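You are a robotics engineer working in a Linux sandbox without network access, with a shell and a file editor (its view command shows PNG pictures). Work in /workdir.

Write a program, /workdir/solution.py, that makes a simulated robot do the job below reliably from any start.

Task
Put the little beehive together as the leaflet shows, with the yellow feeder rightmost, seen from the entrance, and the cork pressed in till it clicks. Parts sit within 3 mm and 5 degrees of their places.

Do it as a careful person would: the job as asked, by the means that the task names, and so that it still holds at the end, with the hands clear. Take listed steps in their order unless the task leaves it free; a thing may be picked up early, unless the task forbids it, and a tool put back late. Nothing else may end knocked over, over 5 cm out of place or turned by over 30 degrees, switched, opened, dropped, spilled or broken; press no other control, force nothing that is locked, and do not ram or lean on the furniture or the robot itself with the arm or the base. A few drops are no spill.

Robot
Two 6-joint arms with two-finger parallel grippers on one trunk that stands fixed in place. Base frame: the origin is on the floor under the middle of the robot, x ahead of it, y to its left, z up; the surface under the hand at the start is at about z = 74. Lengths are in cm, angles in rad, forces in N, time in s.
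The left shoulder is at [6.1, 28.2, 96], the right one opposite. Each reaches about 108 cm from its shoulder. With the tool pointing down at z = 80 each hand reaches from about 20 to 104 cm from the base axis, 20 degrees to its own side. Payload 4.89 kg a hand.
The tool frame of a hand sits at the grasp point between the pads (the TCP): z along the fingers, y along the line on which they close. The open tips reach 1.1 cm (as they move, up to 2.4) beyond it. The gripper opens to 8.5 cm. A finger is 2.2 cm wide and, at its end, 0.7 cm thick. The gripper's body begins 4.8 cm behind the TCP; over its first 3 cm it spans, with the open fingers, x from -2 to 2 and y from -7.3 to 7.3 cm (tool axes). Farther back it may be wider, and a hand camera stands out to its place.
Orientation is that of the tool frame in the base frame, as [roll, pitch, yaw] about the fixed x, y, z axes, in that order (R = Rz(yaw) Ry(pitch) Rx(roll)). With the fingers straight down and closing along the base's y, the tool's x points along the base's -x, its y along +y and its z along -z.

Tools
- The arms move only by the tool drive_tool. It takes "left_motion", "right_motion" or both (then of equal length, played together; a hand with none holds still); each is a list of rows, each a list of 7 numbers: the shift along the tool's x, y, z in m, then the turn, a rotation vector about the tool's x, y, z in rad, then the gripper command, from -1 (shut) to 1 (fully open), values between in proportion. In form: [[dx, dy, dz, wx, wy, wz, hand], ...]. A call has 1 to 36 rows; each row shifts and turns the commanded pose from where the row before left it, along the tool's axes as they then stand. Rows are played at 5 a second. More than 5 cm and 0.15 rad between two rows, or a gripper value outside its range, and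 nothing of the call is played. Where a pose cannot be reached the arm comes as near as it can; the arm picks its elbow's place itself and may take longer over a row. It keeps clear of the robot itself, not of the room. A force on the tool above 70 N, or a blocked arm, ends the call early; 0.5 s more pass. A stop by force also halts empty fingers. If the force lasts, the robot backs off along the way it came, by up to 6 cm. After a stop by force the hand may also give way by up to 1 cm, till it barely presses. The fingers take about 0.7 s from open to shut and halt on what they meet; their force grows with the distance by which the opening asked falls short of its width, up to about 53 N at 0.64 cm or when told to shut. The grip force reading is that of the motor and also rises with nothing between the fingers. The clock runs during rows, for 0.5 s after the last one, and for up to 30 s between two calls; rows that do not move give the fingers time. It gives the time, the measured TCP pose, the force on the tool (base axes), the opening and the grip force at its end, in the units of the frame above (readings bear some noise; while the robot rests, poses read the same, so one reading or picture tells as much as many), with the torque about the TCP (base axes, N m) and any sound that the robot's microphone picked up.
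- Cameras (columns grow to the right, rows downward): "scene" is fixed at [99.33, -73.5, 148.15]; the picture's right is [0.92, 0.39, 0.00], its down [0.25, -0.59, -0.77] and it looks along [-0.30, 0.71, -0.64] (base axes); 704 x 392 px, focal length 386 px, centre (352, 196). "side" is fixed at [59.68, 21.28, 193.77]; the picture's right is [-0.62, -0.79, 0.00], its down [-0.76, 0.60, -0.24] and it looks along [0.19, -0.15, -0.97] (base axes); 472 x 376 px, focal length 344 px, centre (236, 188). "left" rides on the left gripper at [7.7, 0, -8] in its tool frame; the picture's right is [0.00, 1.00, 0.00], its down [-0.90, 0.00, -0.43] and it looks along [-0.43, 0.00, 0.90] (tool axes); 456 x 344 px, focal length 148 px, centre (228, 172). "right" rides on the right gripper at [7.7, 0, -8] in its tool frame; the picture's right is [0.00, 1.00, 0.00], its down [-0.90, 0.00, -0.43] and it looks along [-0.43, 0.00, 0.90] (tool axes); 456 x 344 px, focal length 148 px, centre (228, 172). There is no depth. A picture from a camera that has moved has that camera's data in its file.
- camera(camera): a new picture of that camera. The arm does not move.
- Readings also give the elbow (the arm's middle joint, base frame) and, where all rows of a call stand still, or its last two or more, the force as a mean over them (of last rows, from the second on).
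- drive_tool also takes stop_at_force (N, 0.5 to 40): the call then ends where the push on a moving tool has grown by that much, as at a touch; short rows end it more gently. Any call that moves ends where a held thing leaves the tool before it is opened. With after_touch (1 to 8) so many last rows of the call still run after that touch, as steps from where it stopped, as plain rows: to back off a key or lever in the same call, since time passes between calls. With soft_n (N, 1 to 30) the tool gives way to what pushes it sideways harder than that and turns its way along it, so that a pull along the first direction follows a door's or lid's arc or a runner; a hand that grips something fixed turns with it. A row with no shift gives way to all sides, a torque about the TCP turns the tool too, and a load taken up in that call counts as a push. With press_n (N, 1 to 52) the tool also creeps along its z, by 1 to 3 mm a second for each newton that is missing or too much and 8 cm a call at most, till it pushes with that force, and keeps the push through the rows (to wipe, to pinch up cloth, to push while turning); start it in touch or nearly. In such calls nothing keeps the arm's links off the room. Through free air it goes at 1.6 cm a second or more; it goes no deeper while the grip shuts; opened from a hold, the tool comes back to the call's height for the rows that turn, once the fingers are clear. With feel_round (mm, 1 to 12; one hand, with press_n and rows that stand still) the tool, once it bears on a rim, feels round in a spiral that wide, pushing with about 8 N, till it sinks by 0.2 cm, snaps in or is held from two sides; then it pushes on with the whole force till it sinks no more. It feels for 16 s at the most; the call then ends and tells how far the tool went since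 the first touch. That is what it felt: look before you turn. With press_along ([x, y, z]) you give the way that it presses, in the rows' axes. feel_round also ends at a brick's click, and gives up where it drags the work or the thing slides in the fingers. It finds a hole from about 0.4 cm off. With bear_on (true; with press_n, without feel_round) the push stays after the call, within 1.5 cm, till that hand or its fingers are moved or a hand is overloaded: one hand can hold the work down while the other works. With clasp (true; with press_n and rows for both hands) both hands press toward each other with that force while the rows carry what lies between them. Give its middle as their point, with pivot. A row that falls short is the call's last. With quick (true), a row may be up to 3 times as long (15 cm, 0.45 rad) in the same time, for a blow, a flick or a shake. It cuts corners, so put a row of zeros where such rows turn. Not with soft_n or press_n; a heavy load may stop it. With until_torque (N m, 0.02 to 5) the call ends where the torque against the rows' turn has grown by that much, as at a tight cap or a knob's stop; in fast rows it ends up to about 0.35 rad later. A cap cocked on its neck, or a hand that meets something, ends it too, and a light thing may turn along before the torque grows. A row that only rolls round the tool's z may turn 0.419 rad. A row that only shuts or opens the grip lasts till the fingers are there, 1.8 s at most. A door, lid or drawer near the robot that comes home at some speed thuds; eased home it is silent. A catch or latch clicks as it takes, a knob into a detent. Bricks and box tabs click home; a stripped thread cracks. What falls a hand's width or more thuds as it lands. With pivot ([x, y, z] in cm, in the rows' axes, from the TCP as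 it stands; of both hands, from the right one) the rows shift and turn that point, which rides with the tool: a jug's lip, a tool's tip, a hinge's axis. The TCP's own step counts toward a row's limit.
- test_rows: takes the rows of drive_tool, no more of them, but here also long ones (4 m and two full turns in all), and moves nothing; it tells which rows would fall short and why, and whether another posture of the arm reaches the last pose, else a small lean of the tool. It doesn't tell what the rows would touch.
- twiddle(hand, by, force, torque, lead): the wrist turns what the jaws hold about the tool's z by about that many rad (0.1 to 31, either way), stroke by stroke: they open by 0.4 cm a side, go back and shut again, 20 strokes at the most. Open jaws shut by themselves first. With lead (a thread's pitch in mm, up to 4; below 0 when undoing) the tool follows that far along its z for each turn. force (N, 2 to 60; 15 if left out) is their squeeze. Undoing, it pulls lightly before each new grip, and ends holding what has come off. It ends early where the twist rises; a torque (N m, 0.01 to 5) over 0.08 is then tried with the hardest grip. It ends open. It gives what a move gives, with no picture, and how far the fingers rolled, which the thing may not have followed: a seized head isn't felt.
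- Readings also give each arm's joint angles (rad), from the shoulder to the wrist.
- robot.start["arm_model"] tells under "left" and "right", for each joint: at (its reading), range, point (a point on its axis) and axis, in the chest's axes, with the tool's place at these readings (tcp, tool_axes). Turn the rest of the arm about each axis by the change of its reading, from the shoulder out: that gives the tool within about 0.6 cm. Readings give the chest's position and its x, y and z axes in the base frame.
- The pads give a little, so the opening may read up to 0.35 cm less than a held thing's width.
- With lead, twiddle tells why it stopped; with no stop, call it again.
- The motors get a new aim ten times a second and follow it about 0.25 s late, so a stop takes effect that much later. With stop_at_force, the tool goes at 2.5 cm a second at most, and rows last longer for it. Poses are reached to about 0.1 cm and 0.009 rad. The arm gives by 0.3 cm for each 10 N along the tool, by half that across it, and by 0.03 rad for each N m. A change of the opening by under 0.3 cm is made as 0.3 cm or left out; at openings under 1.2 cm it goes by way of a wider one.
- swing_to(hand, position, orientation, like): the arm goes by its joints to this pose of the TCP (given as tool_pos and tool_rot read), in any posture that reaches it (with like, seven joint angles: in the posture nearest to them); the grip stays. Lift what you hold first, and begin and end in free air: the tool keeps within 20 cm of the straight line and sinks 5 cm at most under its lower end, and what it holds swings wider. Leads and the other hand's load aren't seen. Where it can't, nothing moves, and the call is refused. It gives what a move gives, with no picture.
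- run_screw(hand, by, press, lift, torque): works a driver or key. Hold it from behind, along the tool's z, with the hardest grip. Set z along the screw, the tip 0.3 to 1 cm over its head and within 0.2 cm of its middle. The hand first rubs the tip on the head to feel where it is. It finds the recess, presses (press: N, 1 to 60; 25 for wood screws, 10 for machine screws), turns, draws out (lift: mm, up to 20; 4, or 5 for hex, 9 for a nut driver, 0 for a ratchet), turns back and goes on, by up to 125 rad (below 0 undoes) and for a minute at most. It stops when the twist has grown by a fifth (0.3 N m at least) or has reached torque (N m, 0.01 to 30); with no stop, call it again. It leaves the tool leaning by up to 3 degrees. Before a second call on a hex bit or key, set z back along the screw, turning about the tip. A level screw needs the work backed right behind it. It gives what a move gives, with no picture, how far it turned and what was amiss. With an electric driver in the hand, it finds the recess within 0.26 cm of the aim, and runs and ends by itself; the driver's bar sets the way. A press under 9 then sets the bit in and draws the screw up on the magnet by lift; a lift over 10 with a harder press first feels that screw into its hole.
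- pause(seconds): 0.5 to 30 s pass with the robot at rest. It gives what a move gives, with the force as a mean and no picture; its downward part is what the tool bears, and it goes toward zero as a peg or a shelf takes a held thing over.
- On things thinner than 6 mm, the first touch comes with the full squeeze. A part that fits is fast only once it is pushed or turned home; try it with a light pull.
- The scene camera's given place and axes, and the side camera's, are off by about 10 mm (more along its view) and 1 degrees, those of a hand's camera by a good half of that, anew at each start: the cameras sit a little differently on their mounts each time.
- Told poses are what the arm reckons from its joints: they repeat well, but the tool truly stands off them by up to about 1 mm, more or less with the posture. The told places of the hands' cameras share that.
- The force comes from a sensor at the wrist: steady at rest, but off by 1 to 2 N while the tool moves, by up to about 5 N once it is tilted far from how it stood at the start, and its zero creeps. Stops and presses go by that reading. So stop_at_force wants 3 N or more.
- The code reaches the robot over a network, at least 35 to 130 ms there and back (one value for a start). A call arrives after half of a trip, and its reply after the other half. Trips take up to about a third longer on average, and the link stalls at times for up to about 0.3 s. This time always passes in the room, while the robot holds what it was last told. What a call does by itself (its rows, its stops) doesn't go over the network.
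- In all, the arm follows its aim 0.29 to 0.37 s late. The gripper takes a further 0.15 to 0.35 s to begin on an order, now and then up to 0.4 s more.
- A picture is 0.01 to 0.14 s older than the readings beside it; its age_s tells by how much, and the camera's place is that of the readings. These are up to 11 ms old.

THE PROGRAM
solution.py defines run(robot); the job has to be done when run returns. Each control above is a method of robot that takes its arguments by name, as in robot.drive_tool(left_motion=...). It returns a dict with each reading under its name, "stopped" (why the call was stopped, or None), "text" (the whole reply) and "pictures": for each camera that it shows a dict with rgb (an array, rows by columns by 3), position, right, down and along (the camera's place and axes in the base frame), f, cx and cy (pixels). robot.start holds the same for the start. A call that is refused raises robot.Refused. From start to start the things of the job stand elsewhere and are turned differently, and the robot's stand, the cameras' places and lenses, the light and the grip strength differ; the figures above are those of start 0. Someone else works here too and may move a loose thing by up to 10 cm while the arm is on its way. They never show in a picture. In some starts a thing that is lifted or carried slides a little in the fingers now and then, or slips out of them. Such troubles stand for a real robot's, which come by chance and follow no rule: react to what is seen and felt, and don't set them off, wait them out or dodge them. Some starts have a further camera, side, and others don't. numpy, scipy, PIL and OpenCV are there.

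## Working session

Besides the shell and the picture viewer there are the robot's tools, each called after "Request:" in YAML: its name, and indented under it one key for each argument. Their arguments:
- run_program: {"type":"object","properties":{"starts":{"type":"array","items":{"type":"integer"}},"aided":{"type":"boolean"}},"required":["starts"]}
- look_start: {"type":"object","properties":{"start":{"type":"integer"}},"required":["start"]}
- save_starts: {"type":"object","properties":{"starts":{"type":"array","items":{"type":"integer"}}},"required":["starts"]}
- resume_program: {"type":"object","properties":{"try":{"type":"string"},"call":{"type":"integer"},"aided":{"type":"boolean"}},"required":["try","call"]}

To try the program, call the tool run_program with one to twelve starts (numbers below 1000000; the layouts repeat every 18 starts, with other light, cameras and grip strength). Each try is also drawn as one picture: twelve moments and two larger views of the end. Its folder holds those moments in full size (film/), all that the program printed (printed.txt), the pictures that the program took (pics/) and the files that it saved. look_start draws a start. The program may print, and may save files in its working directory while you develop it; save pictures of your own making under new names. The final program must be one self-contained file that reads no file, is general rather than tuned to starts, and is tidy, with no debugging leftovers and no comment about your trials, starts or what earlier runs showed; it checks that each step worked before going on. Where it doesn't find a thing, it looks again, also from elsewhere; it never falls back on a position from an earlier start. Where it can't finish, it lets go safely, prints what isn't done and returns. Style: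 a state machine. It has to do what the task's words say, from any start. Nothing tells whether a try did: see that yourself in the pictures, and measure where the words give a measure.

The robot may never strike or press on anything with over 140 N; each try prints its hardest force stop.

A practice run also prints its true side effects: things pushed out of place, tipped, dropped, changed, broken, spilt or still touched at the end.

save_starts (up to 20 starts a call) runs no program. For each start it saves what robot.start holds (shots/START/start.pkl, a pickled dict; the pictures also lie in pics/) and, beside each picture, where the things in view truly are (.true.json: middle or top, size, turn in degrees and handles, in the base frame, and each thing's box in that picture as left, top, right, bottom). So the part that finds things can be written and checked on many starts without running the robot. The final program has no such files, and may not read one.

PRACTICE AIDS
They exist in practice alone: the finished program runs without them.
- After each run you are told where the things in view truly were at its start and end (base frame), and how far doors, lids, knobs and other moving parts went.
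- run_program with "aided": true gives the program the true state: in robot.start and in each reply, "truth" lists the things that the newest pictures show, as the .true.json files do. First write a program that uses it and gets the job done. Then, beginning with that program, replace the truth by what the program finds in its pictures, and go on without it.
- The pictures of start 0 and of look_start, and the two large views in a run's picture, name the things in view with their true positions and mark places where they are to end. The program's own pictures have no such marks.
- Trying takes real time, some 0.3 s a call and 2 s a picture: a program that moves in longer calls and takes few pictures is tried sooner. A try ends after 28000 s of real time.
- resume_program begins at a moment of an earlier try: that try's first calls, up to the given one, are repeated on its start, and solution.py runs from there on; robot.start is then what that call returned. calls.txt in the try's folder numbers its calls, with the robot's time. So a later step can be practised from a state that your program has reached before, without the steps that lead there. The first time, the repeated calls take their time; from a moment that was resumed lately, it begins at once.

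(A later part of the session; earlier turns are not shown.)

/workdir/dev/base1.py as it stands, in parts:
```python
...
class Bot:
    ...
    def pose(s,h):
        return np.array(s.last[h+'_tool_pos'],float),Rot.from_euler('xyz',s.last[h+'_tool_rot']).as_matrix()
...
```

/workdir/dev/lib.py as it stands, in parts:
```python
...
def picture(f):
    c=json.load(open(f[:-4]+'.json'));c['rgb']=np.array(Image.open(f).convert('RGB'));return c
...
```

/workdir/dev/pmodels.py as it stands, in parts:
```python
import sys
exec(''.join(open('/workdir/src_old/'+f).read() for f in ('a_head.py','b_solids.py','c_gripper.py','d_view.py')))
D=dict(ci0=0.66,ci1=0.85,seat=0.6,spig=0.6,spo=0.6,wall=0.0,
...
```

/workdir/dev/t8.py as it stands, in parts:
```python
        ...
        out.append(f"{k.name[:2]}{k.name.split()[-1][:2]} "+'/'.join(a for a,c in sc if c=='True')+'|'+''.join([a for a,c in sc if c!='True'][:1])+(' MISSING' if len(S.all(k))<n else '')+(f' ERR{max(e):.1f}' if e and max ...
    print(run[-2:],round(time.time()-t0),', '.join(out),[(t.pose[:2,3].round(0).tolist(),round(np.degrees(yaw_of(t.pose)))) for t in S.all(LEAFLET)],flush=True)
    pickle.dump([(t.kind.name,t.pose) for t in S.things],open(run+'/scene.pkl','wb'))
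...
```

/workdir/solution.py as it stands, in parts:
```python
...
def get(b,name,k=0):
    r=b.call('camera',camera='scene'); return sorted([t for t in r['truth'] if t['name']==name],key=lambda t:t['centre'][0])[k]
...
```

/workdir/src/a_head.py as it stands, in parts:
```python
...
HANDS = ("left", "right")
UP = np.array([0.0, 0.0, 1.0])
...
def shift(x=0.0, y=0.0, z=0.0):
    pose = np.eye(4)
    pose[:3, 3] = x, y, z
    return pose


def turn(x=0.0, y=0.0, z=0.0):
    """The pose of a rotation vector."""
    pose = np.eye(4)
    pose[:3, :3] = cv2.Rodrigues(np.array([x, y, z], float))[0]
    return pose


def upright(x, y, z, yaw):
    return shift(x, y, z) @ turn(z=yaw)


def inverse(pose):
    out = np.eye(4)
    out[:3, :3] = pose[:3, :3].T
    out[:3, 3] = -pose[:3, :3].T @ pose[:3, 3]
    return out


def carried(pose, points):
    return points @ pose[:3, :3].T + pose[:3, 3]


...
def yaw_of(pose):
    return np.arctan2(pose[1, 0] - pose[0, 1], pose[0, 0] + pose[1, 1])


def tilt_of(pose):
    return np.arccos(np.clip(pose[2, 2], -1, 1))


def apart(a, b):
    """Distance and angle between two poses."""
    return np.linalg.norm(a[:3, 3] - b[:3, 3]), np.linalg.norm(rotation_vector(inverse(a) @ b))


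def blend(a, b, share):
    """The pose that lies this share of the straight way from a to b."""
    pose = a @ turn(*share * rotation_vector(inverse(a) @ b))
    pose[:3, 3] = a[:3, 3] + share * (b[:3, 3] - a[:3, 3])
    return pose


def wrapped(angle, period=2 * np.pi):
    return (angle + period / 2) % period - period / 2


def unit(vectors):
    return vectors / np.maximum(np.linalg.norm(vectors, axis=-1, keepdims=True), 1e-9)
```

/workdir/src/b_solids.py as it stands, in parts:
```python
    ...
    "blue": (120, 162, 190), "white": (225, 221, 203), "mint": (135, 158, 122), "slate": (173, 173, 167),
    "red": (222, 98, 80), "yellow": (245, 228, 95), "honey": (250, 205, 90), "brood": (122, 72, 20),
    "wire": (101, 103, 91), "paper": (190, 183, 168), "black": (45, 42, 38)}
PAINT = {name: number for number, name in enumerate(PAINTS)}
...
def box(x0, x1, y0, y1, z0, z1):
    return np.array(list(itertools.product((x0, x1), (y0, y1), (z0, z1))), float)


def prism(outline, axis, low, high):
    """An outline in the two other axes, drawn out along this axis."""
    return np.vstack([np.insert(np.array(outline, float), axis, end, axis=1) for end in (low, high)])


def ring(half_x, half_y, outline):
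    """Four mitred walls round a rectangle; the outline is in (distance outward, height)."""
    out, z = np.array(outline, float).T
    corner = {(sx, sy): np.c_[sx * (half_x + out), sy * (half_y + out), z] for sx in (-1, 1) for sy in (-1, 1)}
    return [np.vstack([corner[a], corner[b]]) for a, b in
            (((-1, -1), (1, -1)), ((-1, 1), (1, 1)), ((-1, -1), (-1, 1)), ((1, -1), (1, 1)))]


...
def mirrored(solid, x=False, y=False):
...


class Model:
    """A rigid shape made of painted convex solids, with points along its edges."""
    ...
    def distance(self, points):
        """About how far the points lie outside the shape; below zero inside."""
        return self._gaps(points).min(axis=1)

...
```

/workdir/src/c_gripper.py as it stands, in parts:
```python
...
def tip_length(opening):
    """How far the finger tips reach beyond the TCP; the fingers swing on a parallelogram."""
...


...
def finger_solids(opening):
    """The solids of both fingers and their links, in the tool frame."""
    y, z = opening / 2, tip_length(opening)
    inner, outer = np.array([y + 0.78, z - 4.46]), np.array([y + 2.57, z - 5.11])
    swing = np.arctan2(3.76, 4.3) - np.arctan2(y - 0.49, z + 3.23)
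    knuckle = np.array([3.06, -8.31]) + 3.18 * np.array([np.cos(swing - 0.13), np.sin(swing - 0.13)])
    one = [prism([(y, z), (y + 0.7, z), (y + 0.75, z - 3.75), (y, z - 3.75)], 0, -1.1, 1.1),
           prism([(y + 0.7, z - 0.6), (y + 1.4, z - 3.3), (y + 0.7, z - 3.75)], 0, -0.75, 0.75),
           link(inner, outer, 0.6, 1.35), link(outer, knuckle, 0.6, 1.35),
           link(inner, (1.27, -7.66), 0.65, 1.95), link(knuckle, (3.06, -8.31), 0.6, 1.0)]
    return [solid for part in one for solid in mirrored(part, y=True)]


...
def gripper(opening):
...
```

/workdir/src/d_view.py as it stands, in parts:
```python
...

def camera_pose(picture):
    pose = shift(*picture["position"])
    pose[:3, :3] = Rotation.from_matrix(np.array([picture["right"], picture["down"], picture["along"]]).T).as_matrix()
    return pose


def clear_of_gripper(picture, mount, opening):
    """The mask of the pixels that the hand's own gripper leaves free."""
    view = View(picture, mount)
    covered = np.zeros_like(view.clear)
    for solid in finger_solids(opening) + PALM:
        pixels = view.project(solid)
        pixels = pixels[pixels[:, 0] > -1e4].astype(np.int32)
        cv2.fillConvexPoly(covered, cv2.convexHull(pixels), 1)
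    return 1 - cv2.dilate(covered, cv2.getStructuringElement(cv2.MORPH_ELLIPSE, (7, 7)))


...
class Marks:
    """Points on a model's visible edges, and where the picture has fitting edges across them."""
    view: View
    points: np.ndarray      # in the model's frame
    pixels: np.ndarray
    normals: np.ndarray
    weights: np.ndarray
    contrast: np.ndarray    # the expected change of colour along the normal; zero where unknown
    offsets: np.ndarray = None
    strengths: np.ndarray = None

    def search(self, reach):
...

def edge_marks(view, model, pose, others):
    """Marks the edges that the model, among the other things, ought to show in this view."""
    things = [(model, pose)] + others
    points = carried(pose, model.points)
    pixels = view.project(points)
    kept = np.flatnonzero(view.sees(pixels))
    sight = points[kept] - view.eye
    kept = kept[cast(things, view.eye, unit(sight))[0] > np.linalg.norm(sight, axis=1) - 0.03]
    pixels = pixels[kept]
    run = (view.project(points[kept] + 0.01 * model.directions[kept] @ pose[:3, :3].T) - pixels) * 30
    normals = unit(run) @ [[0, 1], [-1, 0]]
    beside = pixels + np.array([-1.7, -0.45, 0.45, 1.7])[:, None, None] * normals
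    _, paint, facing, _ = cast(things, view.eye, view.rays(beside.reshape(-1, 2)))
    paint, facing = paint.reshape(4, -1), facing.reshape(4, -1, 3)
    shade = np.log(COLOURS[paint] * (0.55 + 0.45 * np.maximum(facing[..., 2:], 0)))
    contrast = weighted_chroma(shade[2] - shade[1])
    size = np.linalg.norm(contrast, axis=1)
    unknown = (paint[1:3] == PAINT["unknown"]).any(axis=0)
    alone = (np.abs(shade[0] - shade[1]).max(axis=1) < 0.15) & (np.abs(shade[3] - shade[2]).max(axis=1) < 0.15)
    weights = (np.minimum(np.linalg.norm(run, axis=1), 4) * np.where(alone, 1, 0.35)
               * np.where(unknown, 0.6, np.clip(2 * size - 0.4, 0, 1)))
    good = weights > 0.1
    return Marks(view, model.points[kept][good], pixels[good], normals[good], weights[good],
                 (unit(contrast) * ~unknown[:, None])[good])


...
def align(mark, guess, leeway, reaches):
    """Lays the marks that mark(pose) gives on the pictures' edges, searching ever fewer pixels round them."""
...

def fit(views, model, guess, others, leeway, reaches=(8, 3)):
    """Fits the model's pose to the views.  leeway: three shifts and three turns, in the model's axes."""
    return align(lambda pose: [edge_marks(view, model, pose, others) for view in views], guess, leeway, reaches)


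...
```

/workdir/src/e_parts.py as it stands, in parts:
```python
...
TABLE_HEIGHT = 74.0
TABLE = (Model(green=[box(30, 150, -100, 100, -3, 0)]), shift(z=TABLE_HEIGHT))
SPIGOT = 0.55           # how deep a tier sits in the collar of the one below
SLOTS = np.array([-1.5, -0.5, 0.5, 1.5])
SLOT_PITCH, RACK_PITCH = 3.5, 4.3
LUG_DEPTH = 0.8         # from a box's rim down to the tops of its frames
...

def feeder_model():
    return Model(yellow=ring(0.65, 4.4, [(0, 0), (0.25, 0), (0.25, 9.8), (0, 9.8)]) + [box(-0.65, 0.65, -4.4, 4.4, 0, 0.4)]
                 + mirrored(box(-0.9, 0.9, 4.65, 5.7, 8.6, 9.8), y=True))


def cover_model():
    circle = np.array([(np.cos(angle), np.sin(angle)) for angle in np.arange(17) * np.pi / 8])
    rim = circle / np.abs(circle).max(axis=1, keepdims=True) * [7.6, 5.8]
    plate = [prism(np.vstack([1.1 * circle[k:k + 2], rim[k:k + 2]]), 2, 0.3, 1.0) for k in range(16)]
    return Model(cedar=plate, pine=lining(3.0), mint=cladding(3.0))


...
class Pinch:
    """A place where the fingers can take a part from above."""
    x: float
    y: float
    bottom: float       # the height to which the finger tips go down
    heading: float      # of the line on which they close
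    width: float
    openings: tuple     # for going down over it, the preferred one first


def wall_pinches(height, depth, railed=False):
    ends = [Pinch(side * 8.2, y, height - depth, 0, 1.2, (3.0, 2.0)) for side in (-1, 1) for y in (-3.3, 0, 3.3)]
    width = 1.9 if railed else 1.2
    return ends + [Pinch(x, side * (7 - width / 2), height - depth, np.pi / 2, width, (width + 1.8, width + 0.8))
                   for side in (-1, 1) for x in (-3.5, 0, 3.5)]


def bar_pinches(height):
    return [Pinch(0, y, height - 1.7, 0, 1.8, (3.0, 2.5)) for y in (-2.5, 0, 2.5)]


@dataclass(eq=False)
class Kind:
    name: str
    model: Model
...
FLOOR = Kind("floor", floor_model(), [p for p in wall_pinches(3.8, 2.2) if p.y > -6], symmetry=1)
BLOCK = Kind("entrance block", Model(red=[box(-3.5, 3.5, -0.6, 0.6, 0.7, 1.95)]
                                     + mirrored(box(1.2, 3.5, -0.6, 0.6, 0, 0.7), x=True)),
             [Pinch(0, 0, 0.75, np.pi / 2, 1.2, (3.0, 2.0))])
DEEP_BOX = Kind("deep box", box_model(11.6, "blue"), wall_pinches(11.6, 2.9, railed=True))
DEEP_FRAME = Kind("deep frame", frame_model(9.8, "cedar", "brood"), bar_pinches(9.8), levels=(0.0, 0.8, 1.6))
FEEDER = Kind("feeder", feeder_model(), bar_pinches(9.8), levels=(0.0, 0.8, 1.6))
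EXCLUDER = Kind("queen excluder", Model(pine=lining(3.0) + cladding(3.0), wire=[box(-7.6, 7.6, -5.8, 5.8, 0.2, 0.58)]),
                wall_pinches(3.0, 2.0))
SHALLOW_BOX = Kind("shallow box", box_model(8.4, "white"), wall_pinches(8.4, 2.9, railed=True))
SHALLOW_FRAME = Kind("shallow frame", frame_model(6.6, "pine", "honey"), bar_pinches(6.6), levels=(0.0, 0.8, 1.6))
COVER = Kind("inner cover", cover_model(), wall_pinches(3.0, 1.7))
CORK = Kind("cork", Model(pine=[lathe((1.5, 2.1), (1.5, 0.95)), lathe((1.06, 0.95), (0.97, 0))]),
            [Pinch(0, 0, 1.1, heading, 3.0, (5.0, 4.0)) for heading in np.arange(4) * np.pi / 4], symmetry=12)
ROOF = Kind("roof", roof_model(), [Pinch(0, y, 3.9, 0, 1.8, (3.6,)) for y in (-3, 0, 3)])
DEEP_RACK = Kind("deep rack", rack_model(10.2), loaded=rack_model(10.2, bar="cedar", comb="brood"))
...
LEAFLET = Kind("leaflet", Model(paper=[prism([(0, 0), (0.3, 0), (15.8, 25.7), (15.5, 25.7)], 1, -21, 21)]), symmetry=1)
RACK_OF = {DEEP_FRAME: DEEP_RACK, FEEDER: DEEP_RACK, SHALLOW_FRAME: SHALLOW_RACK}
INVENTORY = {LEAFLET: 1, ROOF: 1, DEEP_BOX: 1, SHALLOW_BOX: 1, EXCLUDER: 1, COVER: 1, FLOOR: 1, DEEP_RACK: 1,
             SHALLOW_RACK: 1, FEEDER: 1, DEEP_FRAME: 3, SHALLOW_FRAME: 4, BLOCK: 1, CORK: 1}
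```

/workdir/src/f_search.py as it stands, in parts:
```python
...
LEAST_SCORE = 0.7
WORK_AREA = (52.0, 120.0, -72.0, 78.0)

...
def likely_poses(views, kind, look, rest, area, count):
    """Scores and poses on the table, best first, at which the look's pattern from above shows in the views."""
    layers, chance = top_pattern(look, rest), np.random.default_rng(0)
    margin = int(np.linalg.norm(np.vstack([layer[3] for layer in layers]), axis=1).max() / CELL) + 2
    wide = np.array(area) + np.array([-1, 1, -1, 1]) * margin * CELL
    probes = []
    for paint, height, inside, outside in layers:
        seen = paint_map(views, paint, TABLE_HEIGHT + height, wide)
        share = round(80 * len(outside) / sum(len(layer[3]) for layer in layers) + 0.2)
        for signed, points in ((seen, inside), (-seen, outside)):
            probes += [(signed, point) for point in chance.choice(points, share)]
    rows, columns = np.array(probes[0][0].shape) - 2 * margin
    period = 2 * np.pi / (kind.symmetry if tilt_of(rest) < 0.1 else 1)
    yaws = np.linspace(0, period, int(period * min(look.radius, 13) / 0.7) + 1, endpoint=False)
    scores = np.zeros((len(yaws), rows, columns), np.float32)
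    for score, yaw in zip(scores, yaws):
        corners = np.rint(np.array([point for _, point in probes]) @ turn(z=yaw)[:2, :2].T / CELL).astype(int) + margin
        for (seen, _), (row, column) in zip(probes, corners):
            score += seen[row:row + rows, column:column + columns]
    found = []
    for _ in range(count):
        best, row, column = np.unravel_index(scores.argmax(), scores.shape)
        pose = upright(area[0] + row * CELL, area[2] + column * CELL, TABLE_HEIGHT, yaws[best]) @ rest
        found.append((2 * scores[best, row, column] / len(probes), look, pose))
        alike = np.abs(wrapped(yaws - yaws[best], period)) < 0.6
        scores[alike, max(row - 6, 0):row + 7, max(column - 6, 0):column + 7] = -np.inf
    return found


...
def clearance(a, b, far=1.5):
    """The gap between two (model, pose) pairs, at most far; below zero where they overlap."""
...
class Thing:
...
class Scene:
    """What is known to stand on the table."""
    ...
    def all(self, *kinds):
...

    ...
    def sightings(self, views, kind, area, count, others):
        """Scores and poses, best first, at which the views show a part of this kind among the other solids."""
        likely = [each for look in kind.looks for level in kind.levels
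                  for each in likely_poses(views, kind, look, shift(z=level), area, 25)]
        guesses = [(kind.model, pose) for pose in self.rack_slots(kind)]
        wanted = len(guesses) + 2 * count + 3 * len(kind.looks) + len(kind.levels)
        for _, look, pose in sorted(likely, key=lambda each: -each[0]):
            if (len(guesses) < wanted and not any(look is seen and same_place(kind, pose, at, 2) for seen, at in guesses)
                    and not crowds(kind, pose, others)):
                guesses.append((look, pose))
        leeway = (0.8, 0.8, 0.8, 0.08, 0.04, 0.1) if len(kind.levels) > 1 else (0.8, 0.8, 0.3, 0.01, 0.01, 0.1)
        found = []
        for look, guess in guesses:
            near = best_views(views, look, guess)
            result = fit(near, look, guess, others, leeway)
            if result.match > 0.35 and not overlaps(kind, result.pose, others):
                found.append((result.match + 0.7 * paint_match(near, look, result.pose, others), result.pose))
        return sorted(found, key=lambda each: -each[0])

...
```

View /workdir/dev/a.png

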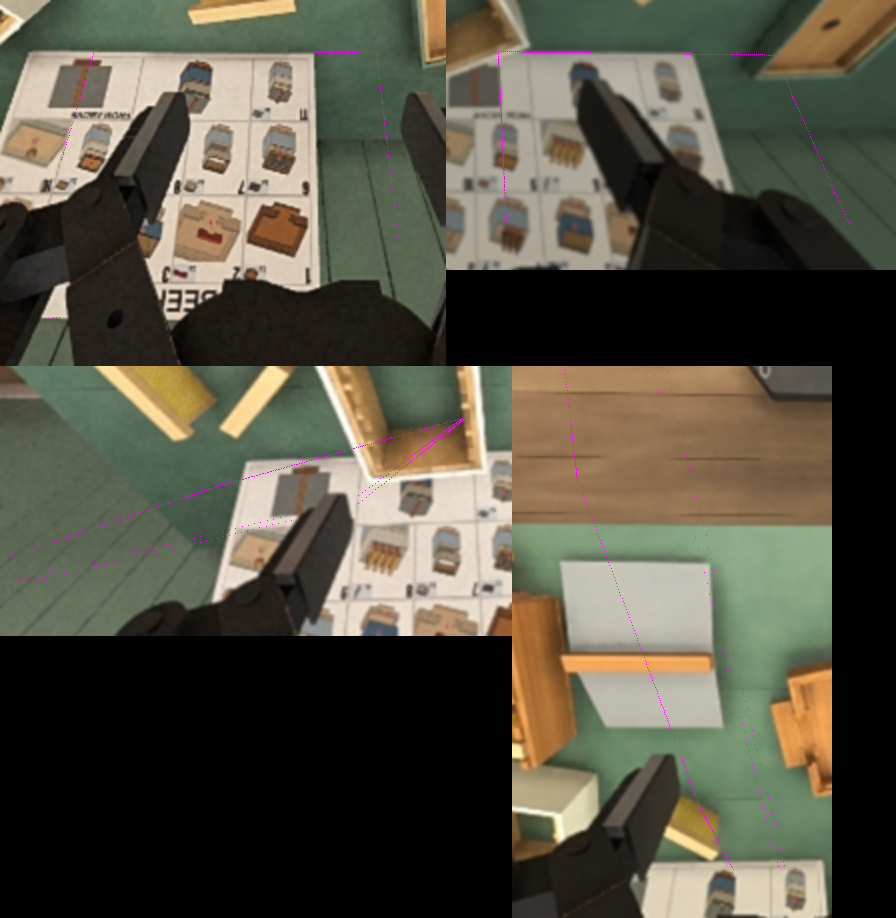

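```bash
cd /workdir/src && python3 - <<'E'
import re
s=open('e_parts.py').read()
s=re.sub(r'LEAFLET = Kind.*\n','',s).replace('LEAFLET: 1, ','')
open('e_parts.py','w').write(s)
s=open('b_solids.py').read().replace('"paper": (190, 183, 168), ','')
open('b_solids.py','w').write(s)
s=open('f_search.py').read().replace('min(look.radius, 13)','look.radius').replace('WORK_AREA = (52.0, 120.0','WORK_AREA = (52.0, 118.0')
open('f_search.py','w').write(s)
s=open('../dev/t8.py').read()
s=s.replace(",[(t.pose[:2,3].round(0).tolist(),round(np.degrees(yaw_of(t.pose)))) for t in S.all(LEAFLET)]","")
open('../dev/t8.py','w').write(s)
E
cd ../dev;export OMP_NUM_THREADS=1 OPENBLAS_NUM_THREADS=1; python3 t8.py 0 2 > g0.txt 2>&1 & python3 t8.py 1 2 > g1.txt 2>&1; wait; cat g0.txt g1.txt
```

```text
19 12 roro 1.56|1.04, debo 1.19|0.73, shbo 1.14|0.76, quex 1.28|0.79, inco 1.3|0.92, flfl 1.43|1.24, dera 1.17|1.03, shra 1.04|0.76, fefe 0.99|0.72, defr 1.37/1.25/1.21|0.88 ERR0.5, shfr 1.38/1.29/1.26/1.25|0.99, enbl 1.54|0.79, coco 1.52|
21 13 roro 1.45|0.99, debo 1.26|0.86, shbo 1.22|0.8, quex 1.34|0.85, inco 1.26|0.91, flfl 1.38|1.19, dera 1.17|1.03, shra 1.21|0.87, fefe 0.98|0.75, defr 1.39/1.33/1.2|0.87, shfr 1.43/1.39/1.35/1.35|1.33, enbl 1.49|0.91, coco 1.47|
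23 14 roro 1.54|1.04, debo 1.2|0.88, shbo 1.22|0.77, quex 1.27|0.9, inco 1.36|0.97, flfl 1.43|1.26, dera 1.23|1.04, shra 1.09|0.8, fefe 0.99|0.81, defr 1.44/1.39/1.1|0.87, shfr 1.49/1.25/1.21/1.07|1.02, enbl 1.37|0.85, coco 1.5|0.61
25 14 roro 1.57|1.07, debo 1.23|0.82, shbo 1.24|0.83, quex 1.25|0.85, inco 1.29|0.93, flfl 1.44|1.25, dera 1.22|1.06, shra 1.21|0.8, fefe 0.96|0.86, defr 1.41/1.32/1.32|0.88, shfr 1.36/1.26/1.2/1.09|1.07, enbl 1.51|0.76, coco 1.51|
28 14 roro 1.53|1.04, debo 1.12|, shbo 1.16|0.75, quex 1.26|0.88, inco 1.21|0.9, flfl 1.42|1.22, dera 1.06|0.9, shra 1.19|1.05, fefe 0.76|0.66, defr 1.22/1.18/1.06|0.94, shfr 1.4/1.36/1.27/1.25|1.2, enbl 1.26|0.65, coco 1.41|
32 14 roro 1.56|1.05, debo 1.22|0.84, shbo 1.15|0.84, quex 1.3|0.84, inco 1.32|0.97, flfl 1.41|, dera 1.16|0.96, shra 1.2|0.87, fefe 0.92|0.77, defr 1.36/1.35/1.32|0.81, shfr 1.34/1.33/1.31/1.31|1.01, enbl 1.53|0.91, coco 1.53|
20 13 roro 1.53|1.03, debo 1.24|0.89, shbo 1.1|0.82, quex 1.28|0.9, inco 1.24|0.93, flfl 1.46|1.31, dera 1.14|0.98, shra 1.14|1.03, fefe 0.9|0.76, defr 1.32/1.26/1.2|, shfr 1.4/1.33/1.26/1.25| ERR0.7, enbl 1.45|0.77, coco 1.46|
22 13 roro 1.5|0.98, debo 1.29|, shbo 1.07|0.63, quex 1.34|0.92, inco 1.31|0.96, flfl 1.26|1.12, dera 1.28|1.09, shra 1.07|0.97, fefe 1.03|0.83, defr 1.46/1.45/1.29|1.28, shfr 1.35/1.3/1.16/1.14|1.0, enbl 1.5|0.75, coco 1.34|
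24 14 roro 1.53|0.98, debo 1.22|0.87, shbo 1.07|0.68, quex 1.33|0.88, inco 1.31|0.89, flfl 1.41|1.2, dera 1.17|0.94, shra 0.96|0.94, fefe 0.96|0.8, defr 1.37/1.37/1.29|1.26, shfr 1.36/1.35/1.3/1.24|1.01, enbl 1.49|0.75, coco 1.47|
27 14 roro 1.39|0.85, debo 1.21|0.84, shbo 1.13|, quex 1.2|0.8, inco 1.22|0.9, flfl 1.39|1.2, dera 1.23|1.1, shra 1.14|1.0, fefe 1.0|0.88, defr 1.31/1.27/1.18|0.91, shfr 1.3/1.27/1.26/1.25|1.22, enbl 1.43|0.78, coco 1.38|
29 14 roro 1.49|0.94, debo 1.2|0.84, shbo 1.02|0.64, quex 1.24|0.9, inco 1.31|0.94, flfl 1.45|1.26, dera 1.14|0.95, shra 1.1|, fefe 0.88|0.79, defr 1.36/1.32/1.12|0.96, shfr 1.31/1.31/1.31/1.31|1.2, enbl 1.48|0.72, coco 1.37|1.11
33 13 roro 1.5|1.02, debo 1.13|0.82, shbo 0.96|, quex 1.28|0.85, inco 1.26|0.93, flfl 1.29|1.09, dera 1.16|0.81, shra 0.97|0.88, fefe 0.99|0.75, defr 1.35/1.29/1.19|0.72, shfr 1.33/1.26/1.25/1.24|1.22, enbl 1.48|0.76, coco 1.56|
```

```bash
cd /workdir/src && python3 - <<'E'
s=open('a_head.py').read()
s=s.replace('''def inverse(pose):''','''def tool_down(x, y, z, yaw=0.0, lean=0.0):
    """The tool pointing down, its camera behind it as seen along yaw, its fingers leaning ahead by lean."""
    return upright(x, y, z, yaw) @ turn(y=np.pi - lean)


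def pose_of(position, axes):
    pose = shift(*position)
    pose[:3, :3] = Rotation.from_matrix(np.transpose(axes)).as_matrix()
    return pose


def inverse(pose):''')
open('a_head.py','w').write(s)
s=open('c_gripper.py').read()
s=s.replace("prism([(y + 0.7, z - 0.6), (y + 1.4, z - 3.3), (y + 0.7, z - 3.75)], 0, -0.75, 0.75)","prism([(y + 0.7, z - 0.55), (y + 1.32, z - 1.6), (y + 1.34, z - 3.75), (y + 0.7, z - 3.75)], 0, -0.75, 0.75)")
open('c_gripper.py','w').write(s)
s=open('d_view.py').read()
a=s.index('def camera_pose');b=s.index('def clear_of_gripper')
s=s[:a]+'''def camera_pose(picture):
    return pose_of(picture["position"], [picture["right"], picture["down"], picture["along"]])


'''+s[b:]
s=s.replace('''def edge_marks(view, model, pose, others):
    """Marks the edges that the model, among the other things, ought to show in this view."""
    things = [(model, pose)] + others
    points = carried(pose, model.points)
''','''def edge_marks(view, group, pose, others):
    """Marks the edges that a group of (model, place) pairs ought to show at this pose among the others."""
    things = [(model, pose @ place) for model, place in group] + others
    own = np.vstack([carried(place, model.points) for model, place in group])
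    directions = np.vstack([model.directions @ (pose @ place)[:3, :3].T for model, place in group])
    points = carried(pose, own)
''')
s=s.replace("0.01 * model.directions[kept] @ pose[:3, :3].T)","0.01 * directions[kept])").replace("Marks(view, model.points[kept][good]","Marks(view, own[kept][good]")
s=s.replace('''def fit(views, model, guess, others, leeway, reaches=(8, 3)):
    """Fits the model's pose to the views.  leeway: three shifts and three turns, in the model's axes."""
    return align(lambda pose: [edge_marks(view, model, pose, others) for view in views], guess, leeway, reaches)''','''def fit(views, group, guess, others, leeway, reaches=(8, 3)):
    """Fits the group's pose to the views.  leeway: three shifts and three turns, in the group's axes."""
    return align(lambda pose: [edge_marks(view, group, pose, others) for view in views], guess, leeway, reaches)''')
s=s.replace("# in the model's frame","# in the fitted frame")
open('d_view.py','w').write(s)
s=open('f_search.py').read()
s=s.replace("fit(near, look, guess, others, leeway)","fit(near, [(look, np.eye(4))], guess, others, leeway)")
open('f_search.py','w').write(s)
s=open('b_solids.py').read().replace('"honey":','"ochre": (215, 172, 35), "honey":')
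open('b_solids.py','w').write(s)
s=open('e_parts.py').read()
a=s.index('def feeder_model');b=s.index('def cover_model')
s=s[:a]+'''def feeder_model():
    trough, rim = (ring(0.65, 4.4, [(0, low), (0.25, low), (0.25, high), (0, high)])
                   for low, high in ((0, 9.7), (9.7, 9.8)))
    return Model(ochre=trough + [box(-0.65, 0.65, -4.4, 4.4, 0, 0.4)],
                 yellow=rim + mirrored(box(-0.9, 0.9, 4.65, 5.7, 8.6, 9.8), y=True))


'''+s[b:]
s=s.replace('''    openings: tuple     # for going down over it, the preferred one first
''','''    openings: tuple     # for going down over it, the preferred one first
    drawback: float = 0.0
''')
a=s.index('def wall_pinches');b=s.index('@dataclass(eq=False)\nclass Kind')
s=s[:a]+'''def wall_pinches(height, depth, railed=False):
    width = 1.9 if railed else 1.2
    return ([Pinch(side * 8.2, y, height - depth, 0, 1.2, (3.0, 2.0), abs(y) / 5)
             for side in (-1, 1) for y in (-3.3, 0, 3.3)]
            + [Pinch(x, side * (7 - width / 2), height - depth, np.pi / 2, width, (width + 1.8, width + 0.8),
                     abs(x) / 5 + 0.5 * railed) for side in (-1, 1) for x in (-3.5, 0, 3.5)])


def bar_pinches(height):
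    return [Pinch(0, y, height - depth, 0, 1.8, (3.0, 2.6, 2.3), abs(y) / 5 + 1.5 - depth)
            for y in (-2.5, 0, 2.5) for depth in (1.5, 1.0)]


'''+s[b:]
s=s.replace("[Pinch(0, y, 3.9, 0, 1.8, (3.6,)) for y","[Pinch(0, y, 3.9, 0, 1.8, (3.6,), abs(y) / 4) for y")
s=s.replace("[Pinch(0, 0, 0.75, np.pi / 2, 1.2, (3.0, 2.0))]","[Pinch(0, 0, 0.75, np.pi / 2, 1.2, (3.0, 2.0))]")
s+='''

def hive_steps():
    """The leaflet's steps after the floor: each part's kind and its place in the floor's frame."""
    steps, level = [(BLOCK, shift(0, -6.4, 1.2))], 3.8 - SPIGOT
    for tier, frames in ((DEEP_BOX, [DEEP_FRAME] * 3 + [FEEDER]), (EXCLUDER, []),
                         (SHALLOW_BOX, [SHALLOW_FRAME] * 4), (COVER, []), (ROOF, [])):
        top = level + tier.model.high[2]
        steps.append((tier, shift(z=level)))
        steps += [(frame, shift(x, 0, top - LUG_DEPTH - frame.model.high[2]))
                  for frame, x in zip(frames, SLOT_PITCH * SLOTS)]
        if tier is COVER:
            steps.append((CORK, shift(z=level + 0.05)))
        level = top - SPIGOT
    return steps
'''
s=s.replace("FEEDER: 1, DEEP_FRAME: 3,","DEEP_FRAME: 3, FEEDER: 1,")
open('e_parts.py','w').write(s)
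E
cat > g_arm.py <<'E'


# ------------------------------------------------------------------------------- arms and routes

LEAST_SLACK = 0.8       # of the arm's full stretch that stays unused
MOST_ROLL = 2.93        # of the last joint
LINK_RADIUS = 5.5


class Arm:
    """Works out how one arm stands for poses of its tool."""

    def __init__(self, start, hand):
        told = start["arm_model"][hand]
        chest = pose_of(start["chest position"], start["chest axes"])
        tool = chest @ pose_of(told["tcp"], told["tool_axes"])
        axes = np.array(told["axis"]) @ chest[:3, :3].T
        self.base, shoulder, _, elbow, forearm_end, knuckle, flange = carried(chest, np.array(told["point"]))
        wrist = knuckle + axes[5] * ((flange - knuckle) @ axes[5])
        across = axes[1] * np.sign(np.cross(wrist - self.base, axes[1])[2])
        self.wrist = carried(inverse(tool), wrist)
        self.offset, self.forearm_offset = across @ (wrist - self.base), across @ (forearm_end - self.base)
        self.upper_arm = np.linalg.norm(np.cross(across, elbow - shoulder))
        self.forearm = np.linalg.norm(np.cross(across, forearm_end - elbow))
        link = unit(np.cross(across, tool[:3, 2]))
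        self.link = link @ (knuckle - wrist)
        self.roll_sign = np.sign(axes[6] @ tool[:3, 2])
        self.roll_zero = told["at"][6] + self.roll_sign * np.arctan2(link @ tool[:3, 1], link @ tool[:3, 0])

    def postures(self, poses):
        """For an array of poses: the unused stretch, the last joint's angle and points along the links."""
        wrist = poses[..., :3, :3] @ self.wrist + poses[..., :3, 3]
        x, y, _ = np.moveaxis(wrist - self.base, -1, 0)
        heading = np.arctan2(y, x) - np.arcsin(np.clip(self.offset / np.hypot(x, y), -1, 1))
        ahead = np.stack([np.cos(heading), np.sin(heading), 0 * heading], axis=-1)
        across = np.cross(UP, ahead)
        link = unit(np.cross(across, poses[..., :3, 2]))
        roll = wrapped(self.roll_zero - self.roll_sign * np.arctan2((link * poses[..., :3, 1]).sum(axis=-1),
                                                                    (link * poses[..., :3, 0]).sum(axis=-1)))
        knuckle = wrist + self.link * link
        out, rise = ((knuckle - self.base) * ahead).sum(axis=-1), knuckle[..., 2] - self.base[2]
        span = np.hypot(out, rise)
        lift = np.arctan2(rise, out) + np.arccos(np.clip(
            (self.upper_arm ** 2 + span ** 2 - self.forearm ** 2) / (2 * self.upper_arm * span), -1, 1))[...]
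        elbow = self.base + self.forearm_offset * across + self.upper_arm * (
            np.cos(lift)[..., None] * ahead + np.sin(lift)[..., None] * UP)
        end = knuckle + (self.forearm_offset - self.offset) * across
        links = [wrist + 5 * poses[..., :3, 2], wrist, knuckle, (knuckle + end) / 2]
        links += [end + share * (elbow - end) for share in (0, 0.2, 0.4)]
        return self.upper_arm + self.forearm - span, roll, np.stack(links, axis=-2)

    def strain(self, poses):
        """How awkward the poses are for the arm; infinite where it can't take them."""
        slack, roll, _ = self.postures(poses)
        inward = -(poses[..., :2, 2] * unit(poses[..., :2, 3] - self.base[:2])).sum(axis=-1)
        cost = np.maximum(4 - slack, 0) / 2 + np.maximum(np.abs(roll) - 2.6, 0) * 2 + np.maximum(inward, 0) * 3
        return np.where((slack > LEAST_SLACK) & (np.abs(roll) < MOST_ROLL) & (inward < 0.55), cost, np.inf)


class Skyline:
    """How high things stand over each square centimetre, for moving above them."""
    CORNER, SIZE = np.array([0, -120]), (160, 240)

    def __init__(self, things):
        tops = np.full(self.SIZE, TABLE_HEIGHT, np.float32)
        for thing in things:
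            points = carried(thing.pose, thing.kind.model.points)
            cells = np.rint(points[:, 1::-1] - self.CORNER[::-1]).astype(np.int32)
            top = cv2.fillConvexPoly(np.zeros_like(tops), cv2.convexHull(cells), float(points[:, 2].max()))
            tops = np.maximum(tops, top)
        self.near, self.wide = (cv2.dilate(tops, cv2.getStructuringElement(cv2.MORPH_ELLIPSE, (size, size)))
                                for size in (5, 11))

    def lacking(self, arm, body, poses):
        """How much each pose must rise for the body's points (in the tool frame) and the arm to pass freely."""
        points = np.einsum("nij,pj->npi", poses[:, :3, :3], body) + poses[:, None, :3, 3]
        lack = []
        for tops, places, margin in ((self.near, points, 2.0), (self.wide, arm.postures(poses)[2], LINK_RADIUS + 1)):
            cells = np.clip(np.rint(places[..., :2] - self.CORNER).astype(int), 0, np.array(self.SIZE) - 1)
            lack.append((tops[cells[..., 0], cells[..., 1]] + margin - places[..., 2]).max(axis=1))
        return np.maximum(np.maximum(*lack), 0)


def arch(heights):
    """The lowest line without a dip that nowhere lies under these heights."""
    count = len(heights)
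    line = np.array(heights)
    for a, b in itertools.combinations(range(count), 2):
        line[a:b + 1] = np.maximum(line[a:b + 1], np.linspace(heights[a], heights[b], b - a + 1))
    return line


def route(arm, skyline, body, start, goal):
    """Poses from above the start to above the goal, over all that stands between; None if there is no way."""
    shares = np.linspace(0, 1, 21)
    swing = yaw_of(goal @ inverse(start))
    for pull, swing in itertools.product((0, 12, 24), (swing, swing - np.copysign(2 * np.pi, swing))):
        unswung = turn(z=-swing) @ goal
        poses = np.array([turn(z=share * swing) @ blend(start, unswung, share)
                          for share in (np.clip((shares - 0.15) / 0.7, 0, 1) if pull else shares)])
        poses[:, :3, 3] = start[:3, 3] + np.outer(shares, goal[:3, 3] - start[:3, 3])
        pulled = pull * np.minimum(4 * np.minimum(shares, 1 - shares), 1)
        poses[:, :2, 3] -= pulled[:, None] * unit(poses[:, :2, 3] - arm.base[:2])
        lack = skyline.lacking(arm, body, poses)
        lack[1:-1] = np.max([lack[:-2], lack[1:-1], lack[2:]], axis=0) if apart(start, goal)[0] > 25 else lack[1:-1]
        poses[:, 2, 3] = arch(poses[:, 2, 3] + lack)
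        slack, roll, _ = arm.postures(poses)
        if slack.min() > LEAST_SLACK / 2 and np.abs(np.unwrap(roll)).max() < MOST_ROLL + 0.08:
            return list(poses)
    return None


def body_points(opening, held=None):
    """Points all over the gripper and over the (model, place) that it holds, in the tool frame."""
    points = gripper(round(opening, 1)).points[::5]
    return points if held is None else np.vstack([points, carried(held[1], held[0].points[::2])])
E
cat > h_plan.py <<'E'


# ------------------------------------------------------------------------------------- planning

LEANS = np.radians([0, -10, 10, -20, 20, -30, 30, -40, 40])


@functools.cache
def grasps(kind):
    """All ways to take a part of this kind: the pinches, the tool's poses in the part's frame, and drawbacks."""
    ways = list(itertools.product(kind.pinches, (-np.pi / 2, np.pi / 2), LEANS))
    poses = [tool_down(pinch.x, pinch.y, pinch.bottom + 1.1 * abs(np.sin(lean)), pinch.heading + side, lean)
             @ shift(z=-tip_length(pinch.width)) for pinch, side, lean in ways]
    return ([pinch for pinch, _, _ in ways], np.array(poses),
            np.array([pinch.drawback + (lean / 0.45) ** 2 for pinch, _, lean in ways]))


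@dataclass
class Plan:
    """How one hand takes a thing to its goal."""
    thing: Thing
    hand: str
    number: int             # of the grasp
    goal: np.ndarray
    opening: float          # when going down to take it
    release: float          # when letting go
    cost: float

    @property
    def pinch(self):
        return grasps(self.thing.kind)[0][self.number]

    @property
    def grasp(self):
        return grasps(self.thing.kind)[1][self.number]


def raised(poses, height):
    return shift(z=height) @ poses


def alike_poses(kind, pose):
    return [pose @ turn(z=angle) for angle in np.arange(kind.symmetry) * 2 * np.pi / kind.symmetry]


def entry_height(kind):
    """From how far above its place in the hive the part is lowered."""
    return kind.model.high[2] + LUG_DEPTH + 1.2 if kind in RACK_OF else {BLOCK: 3.5, CORK: 3.5}.get(kind, 2.2)


def reach_costs(arm, kind, poses, lift):
    """For each of the part's poses and each grasp: the arm's strain there and when lifted."""
    tools = np.array(poses)[:, None] @ grasps(kind)[1]
    return np.maximum(arm.strain(tools), arm.strain(raised(tools, lift)))


def finger_room(pinch, tool, own, solids):
    """The widest of the pinch's openings that has room at this pose, and what its tightness costs."""
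    best = None, np.inf
    for rank, opening in enumerate(pinch.openings):
        hand = gripper(opening), tool
        gap = min(clearance(hand, solid) for solid in solids if solid is not TABLE) if len(solids) > 1 else 1.5
        if min(gap, clearance(hand, own), clearance(hand, TABLE)) > 0.1:
            cost = 0.2 * rank + 2.5 * max(0.7 - gap, 0)
            best = min(best, (opening, cost), key=lambda each: each[1])
            if gap > 0.7:
                break
    return best


def links_free(arm, tool, solids):
    links = arm.postures(tool)[2]
    return all(model.distance(carried(inverse(pose), links)).min() > LINK_RADIUS for model, pose in solids)


def best_plan(arms, scene, thing, goals, lift, goal_costs=0.0, failed=()):
    """The least awkward way to bring the thing to one of the goals, lowering it by lift; None if there is none."""
    kind, solids = thing.kind, scene.solids(thing)
    pinches, places, drawbacks = grasps(kind)
    skyline = Skyline([other for other in scene.things if other is not thing])
    costs = np.array([drawbacks + reach_costs(arms[hand], kind, [thing.pose], 4) + np.reshape(goal_costs, (-1, 1))
                      + reach_costs(arms[hand], kind, goals, lift) for hand in HANDS])
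    for hand, cost in zip(HANDS, costs):
        taking, leaving = (arms[hand].postures(np.array(poses)[:, None] @ places)[1] for poses in ([thing.pose], goals))
        cost += 0.1 * np.abs(leaving - taking)
        for number in failed:
            cost[:, [pinch == pinches[number] for pinch in pinches]] += 0.5
            cost[:, number] += 2
    taking_room = functools.cache(lambda n: finger_room(pinches[n], thing.pose @ places[n], thing.solid, solids))
    best = None
    for side, choice, number in zip(*np.unravel_index(np.argsort(costs, axis=None)[:600], costs.shape)):
        cost, arm, goal = costs[side, choice, number], arms[HANDS[side]], goals[choice]
        if cost + (0.3 if best else 0) >= (best.cost if best else np.inf):
            break
        opening, tightness = taking_room(number)
        if opening is None or best and cost + tightness >= best.cost:
            continue
        start, end = thing.pose @ places[number], goal @ places[number]
        release, more = finger_room(pinches[number], end, (kind.model, goal), solids)
        cost += tightness + more
        if (release and cost < (best.cost if best else np.inf)
                and links_free(arm, start, solids) and links_free(arm, end, solids)
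                and route(arm, skyline, body_points(opening, (kind.model, inverse(places[number]))), start, end)):
            best = Plan(thing, HANDS[side], number, goal, opening, release, cost)
    return best
E
cd ../dev; cat > t10.py <<'E'
from lib import *
ALL={k.name:k for k in INVENTORY}
def load(run):
    S=Scene();S.things=[Thing(ALL[n],p) for n,p in pickle.load(open(run+'/scene.pkl','rb')) if n in ALL]
    st=pickle.load(open(f"../shots/{int(run.split('start')[1])%18}/start.pkl",'rb'));return S,{h:Arm(st,h) for h in HANDS},st
def desc(p):
    if p is None: return 'NONE'
    return f"{p.hand[0]}{np.degrees(tilt_of(p.grasp@turn(y=np.pi))):.0f}:{p.cost:.1f}"
if __name__=='__main__':
  for run in sorted(glob.glob('../runs/006_*'))[int(sys.argv[1])::int(sys.argv[2])]:
    S,A,st=load(run);t0=time.time()
    if run.endswith('19') or run.endswith('20'):
        import kin
        for h in HANDS:
            K=kin.Arm(st,h);q=K.at+[.2,.4,0,-.5,.1,.2,1.5];p,R,J,_=K.fk(q);a=A[h].postures(pose_of(p,R.T));print(q[6],a[1],a[0],(a[2][[2,4]]-J[[4,3]]).round(2).tolist())
    F=S.all(FLOOR)[0];done=[];out=[]
    for kind,place in hive_steps():
        P=[best_plan(A,S,t,alike_poses(kind,F.pose@place),entry_height(kind)) for t in S.all(kind) if t not in done]
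        p=min([p for p in P if p],key=lambda p:p.cost,default=None);out.append(desc(p))
        t=p.thing if p else [t for t in S.all(kind) if t not in done][0];t.pose=F.pose@place;done.append(t)
    print(run[-2:],F.pose[:2,3].round(),round(np.degrees(yaw_of(F.pose))),round(time.time()-t0),*out,flush=True)
E
export OMP_NUM_THREADS=1 OPENBLAS_NUM_THREADS=1; python3 t10.py 0 2 > g0.txt 2>&1 & python3 t10.py 1 2 > g1.txt 2>&1; wait; cat g0.txt g1.txt
```

```text
1.57557 1.575577476366492 12.248120183688428 [[0.0, -0.0, -0.0], [0.0, -0.0, 0.0]]
1.79182 1.7918586488068478 13.304459942063957 [[0.0, 0.0, 0.0], [-0.0, 0.0, 0.0]]
19 [86. -1.] -93 6 l0:0.0 l10:0.2 NONE l20:2.6 l20:2.4 NONE l0:0.5 r10:0.2 NONE r20:3.0 r20:3.1 NONE l30:1.5 l20:1.3 r20:1.5
21 [85. -0.] -90 5 l0:0.3 l0:0.2 NONE l10:2.3 l20:2.6 NONE l0:0.3 r20:0.7 NONE l20:2.4 NONE NONE l30:2.2 r20:1.4 r20:1.2
23 [ 88. -10.] -95 5 NONE l30:2.0 NONE l30:3.6 l30:3.8 NONE r0:0.6 r10:0.3 NONE r20:2.3 r20:2.3 NONE l40:3.9 r20:1.3 r20:0.8
25 [84.  6.] -90 5 r0:0.0 l0:0.1 NONE l10:2.1 l10:2.2 NONE l0:0.2 r10:0.8 NONE r30:3.2 r20:3.0 NONE l30:2.7 l10:0.9 r30:2.0
28 [81.  0.] -92 8 l0:0.0 l10:0.2 NONE l10:2.0 l10:2.1 NONE l0:0.2 r10:0.2 NONE r20:2.3 r10:1.9 NONE l0:0.3 NONE r20:0.8
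32 [85. -0.] -90 7 r0:0.0 l0:0.1 NONE l10:2.4 l20:2.7 NONE l0:0.4 r20:0.6 NONE l20:2.4 r20:2.4 NONE NONE l20:1.3 r20:1.2
1.3430900000000001 1.3430025088795237 9.435932613691222 [[0.0, 0.0, 0.0], [0.0, 0.01, 0.0]]
1.6213 1.6212670263716298 8.748478351245552 [[0.0, -0.0, 0.0], [-0.0, -0.0, -0.0]]
20 [79.  6.] 84 9 l0:0.0 l20:0.6 NONE l0:1.8 l0:1.9 NONE l0:0.2 r0:0.1 NONE r20:2.4 r20:2.7 NONE l30:2.6 l10:0.9 r20:0.8
22 [99. -1.] -24 1 r30:1.4 l30:2.7 NONE r40:5.3 NONE NONE r20:1.4 r30:1.8 NONE r40:6.1 NONE NONE l30:2.9 r40:3.7 NONE
24 [83.  2.] 13 8 r0:0.0 l10:0.4 NONE l10:2.2 l20:2.7 NONE l0:0.1 r0:0.0 NONE l30:3.8 NONE NONE l10:0.4 l10:1.1 r40:4.7
27 [83. -0.] -93 8 l0:0.0 l10:0.4 NONE l10:1.9 l10:2.4 NONE l0:0.2 r10:0.2 NONE r20:2.5 r20:2.8 NONE NONE r20:1.3 r20:0.8
29 [85. 10.] -90 5 l0:0.0 l0:0.2 NONE l10:2.0 l10:2.1 NONE l0:0.1 r20:0.7 NONE NONE NONE NONE l20:0.8 l10:0.9 r30:2.3
33 [87. -2.] -169 3 l0:0.2 l30:1.7 NONE l30:3.8 l20:3.2 NONE r0:0.1 r0:0.1 NONE NONE r40:5.8 NONE l10:0.5 r20:1.4 NONE
```

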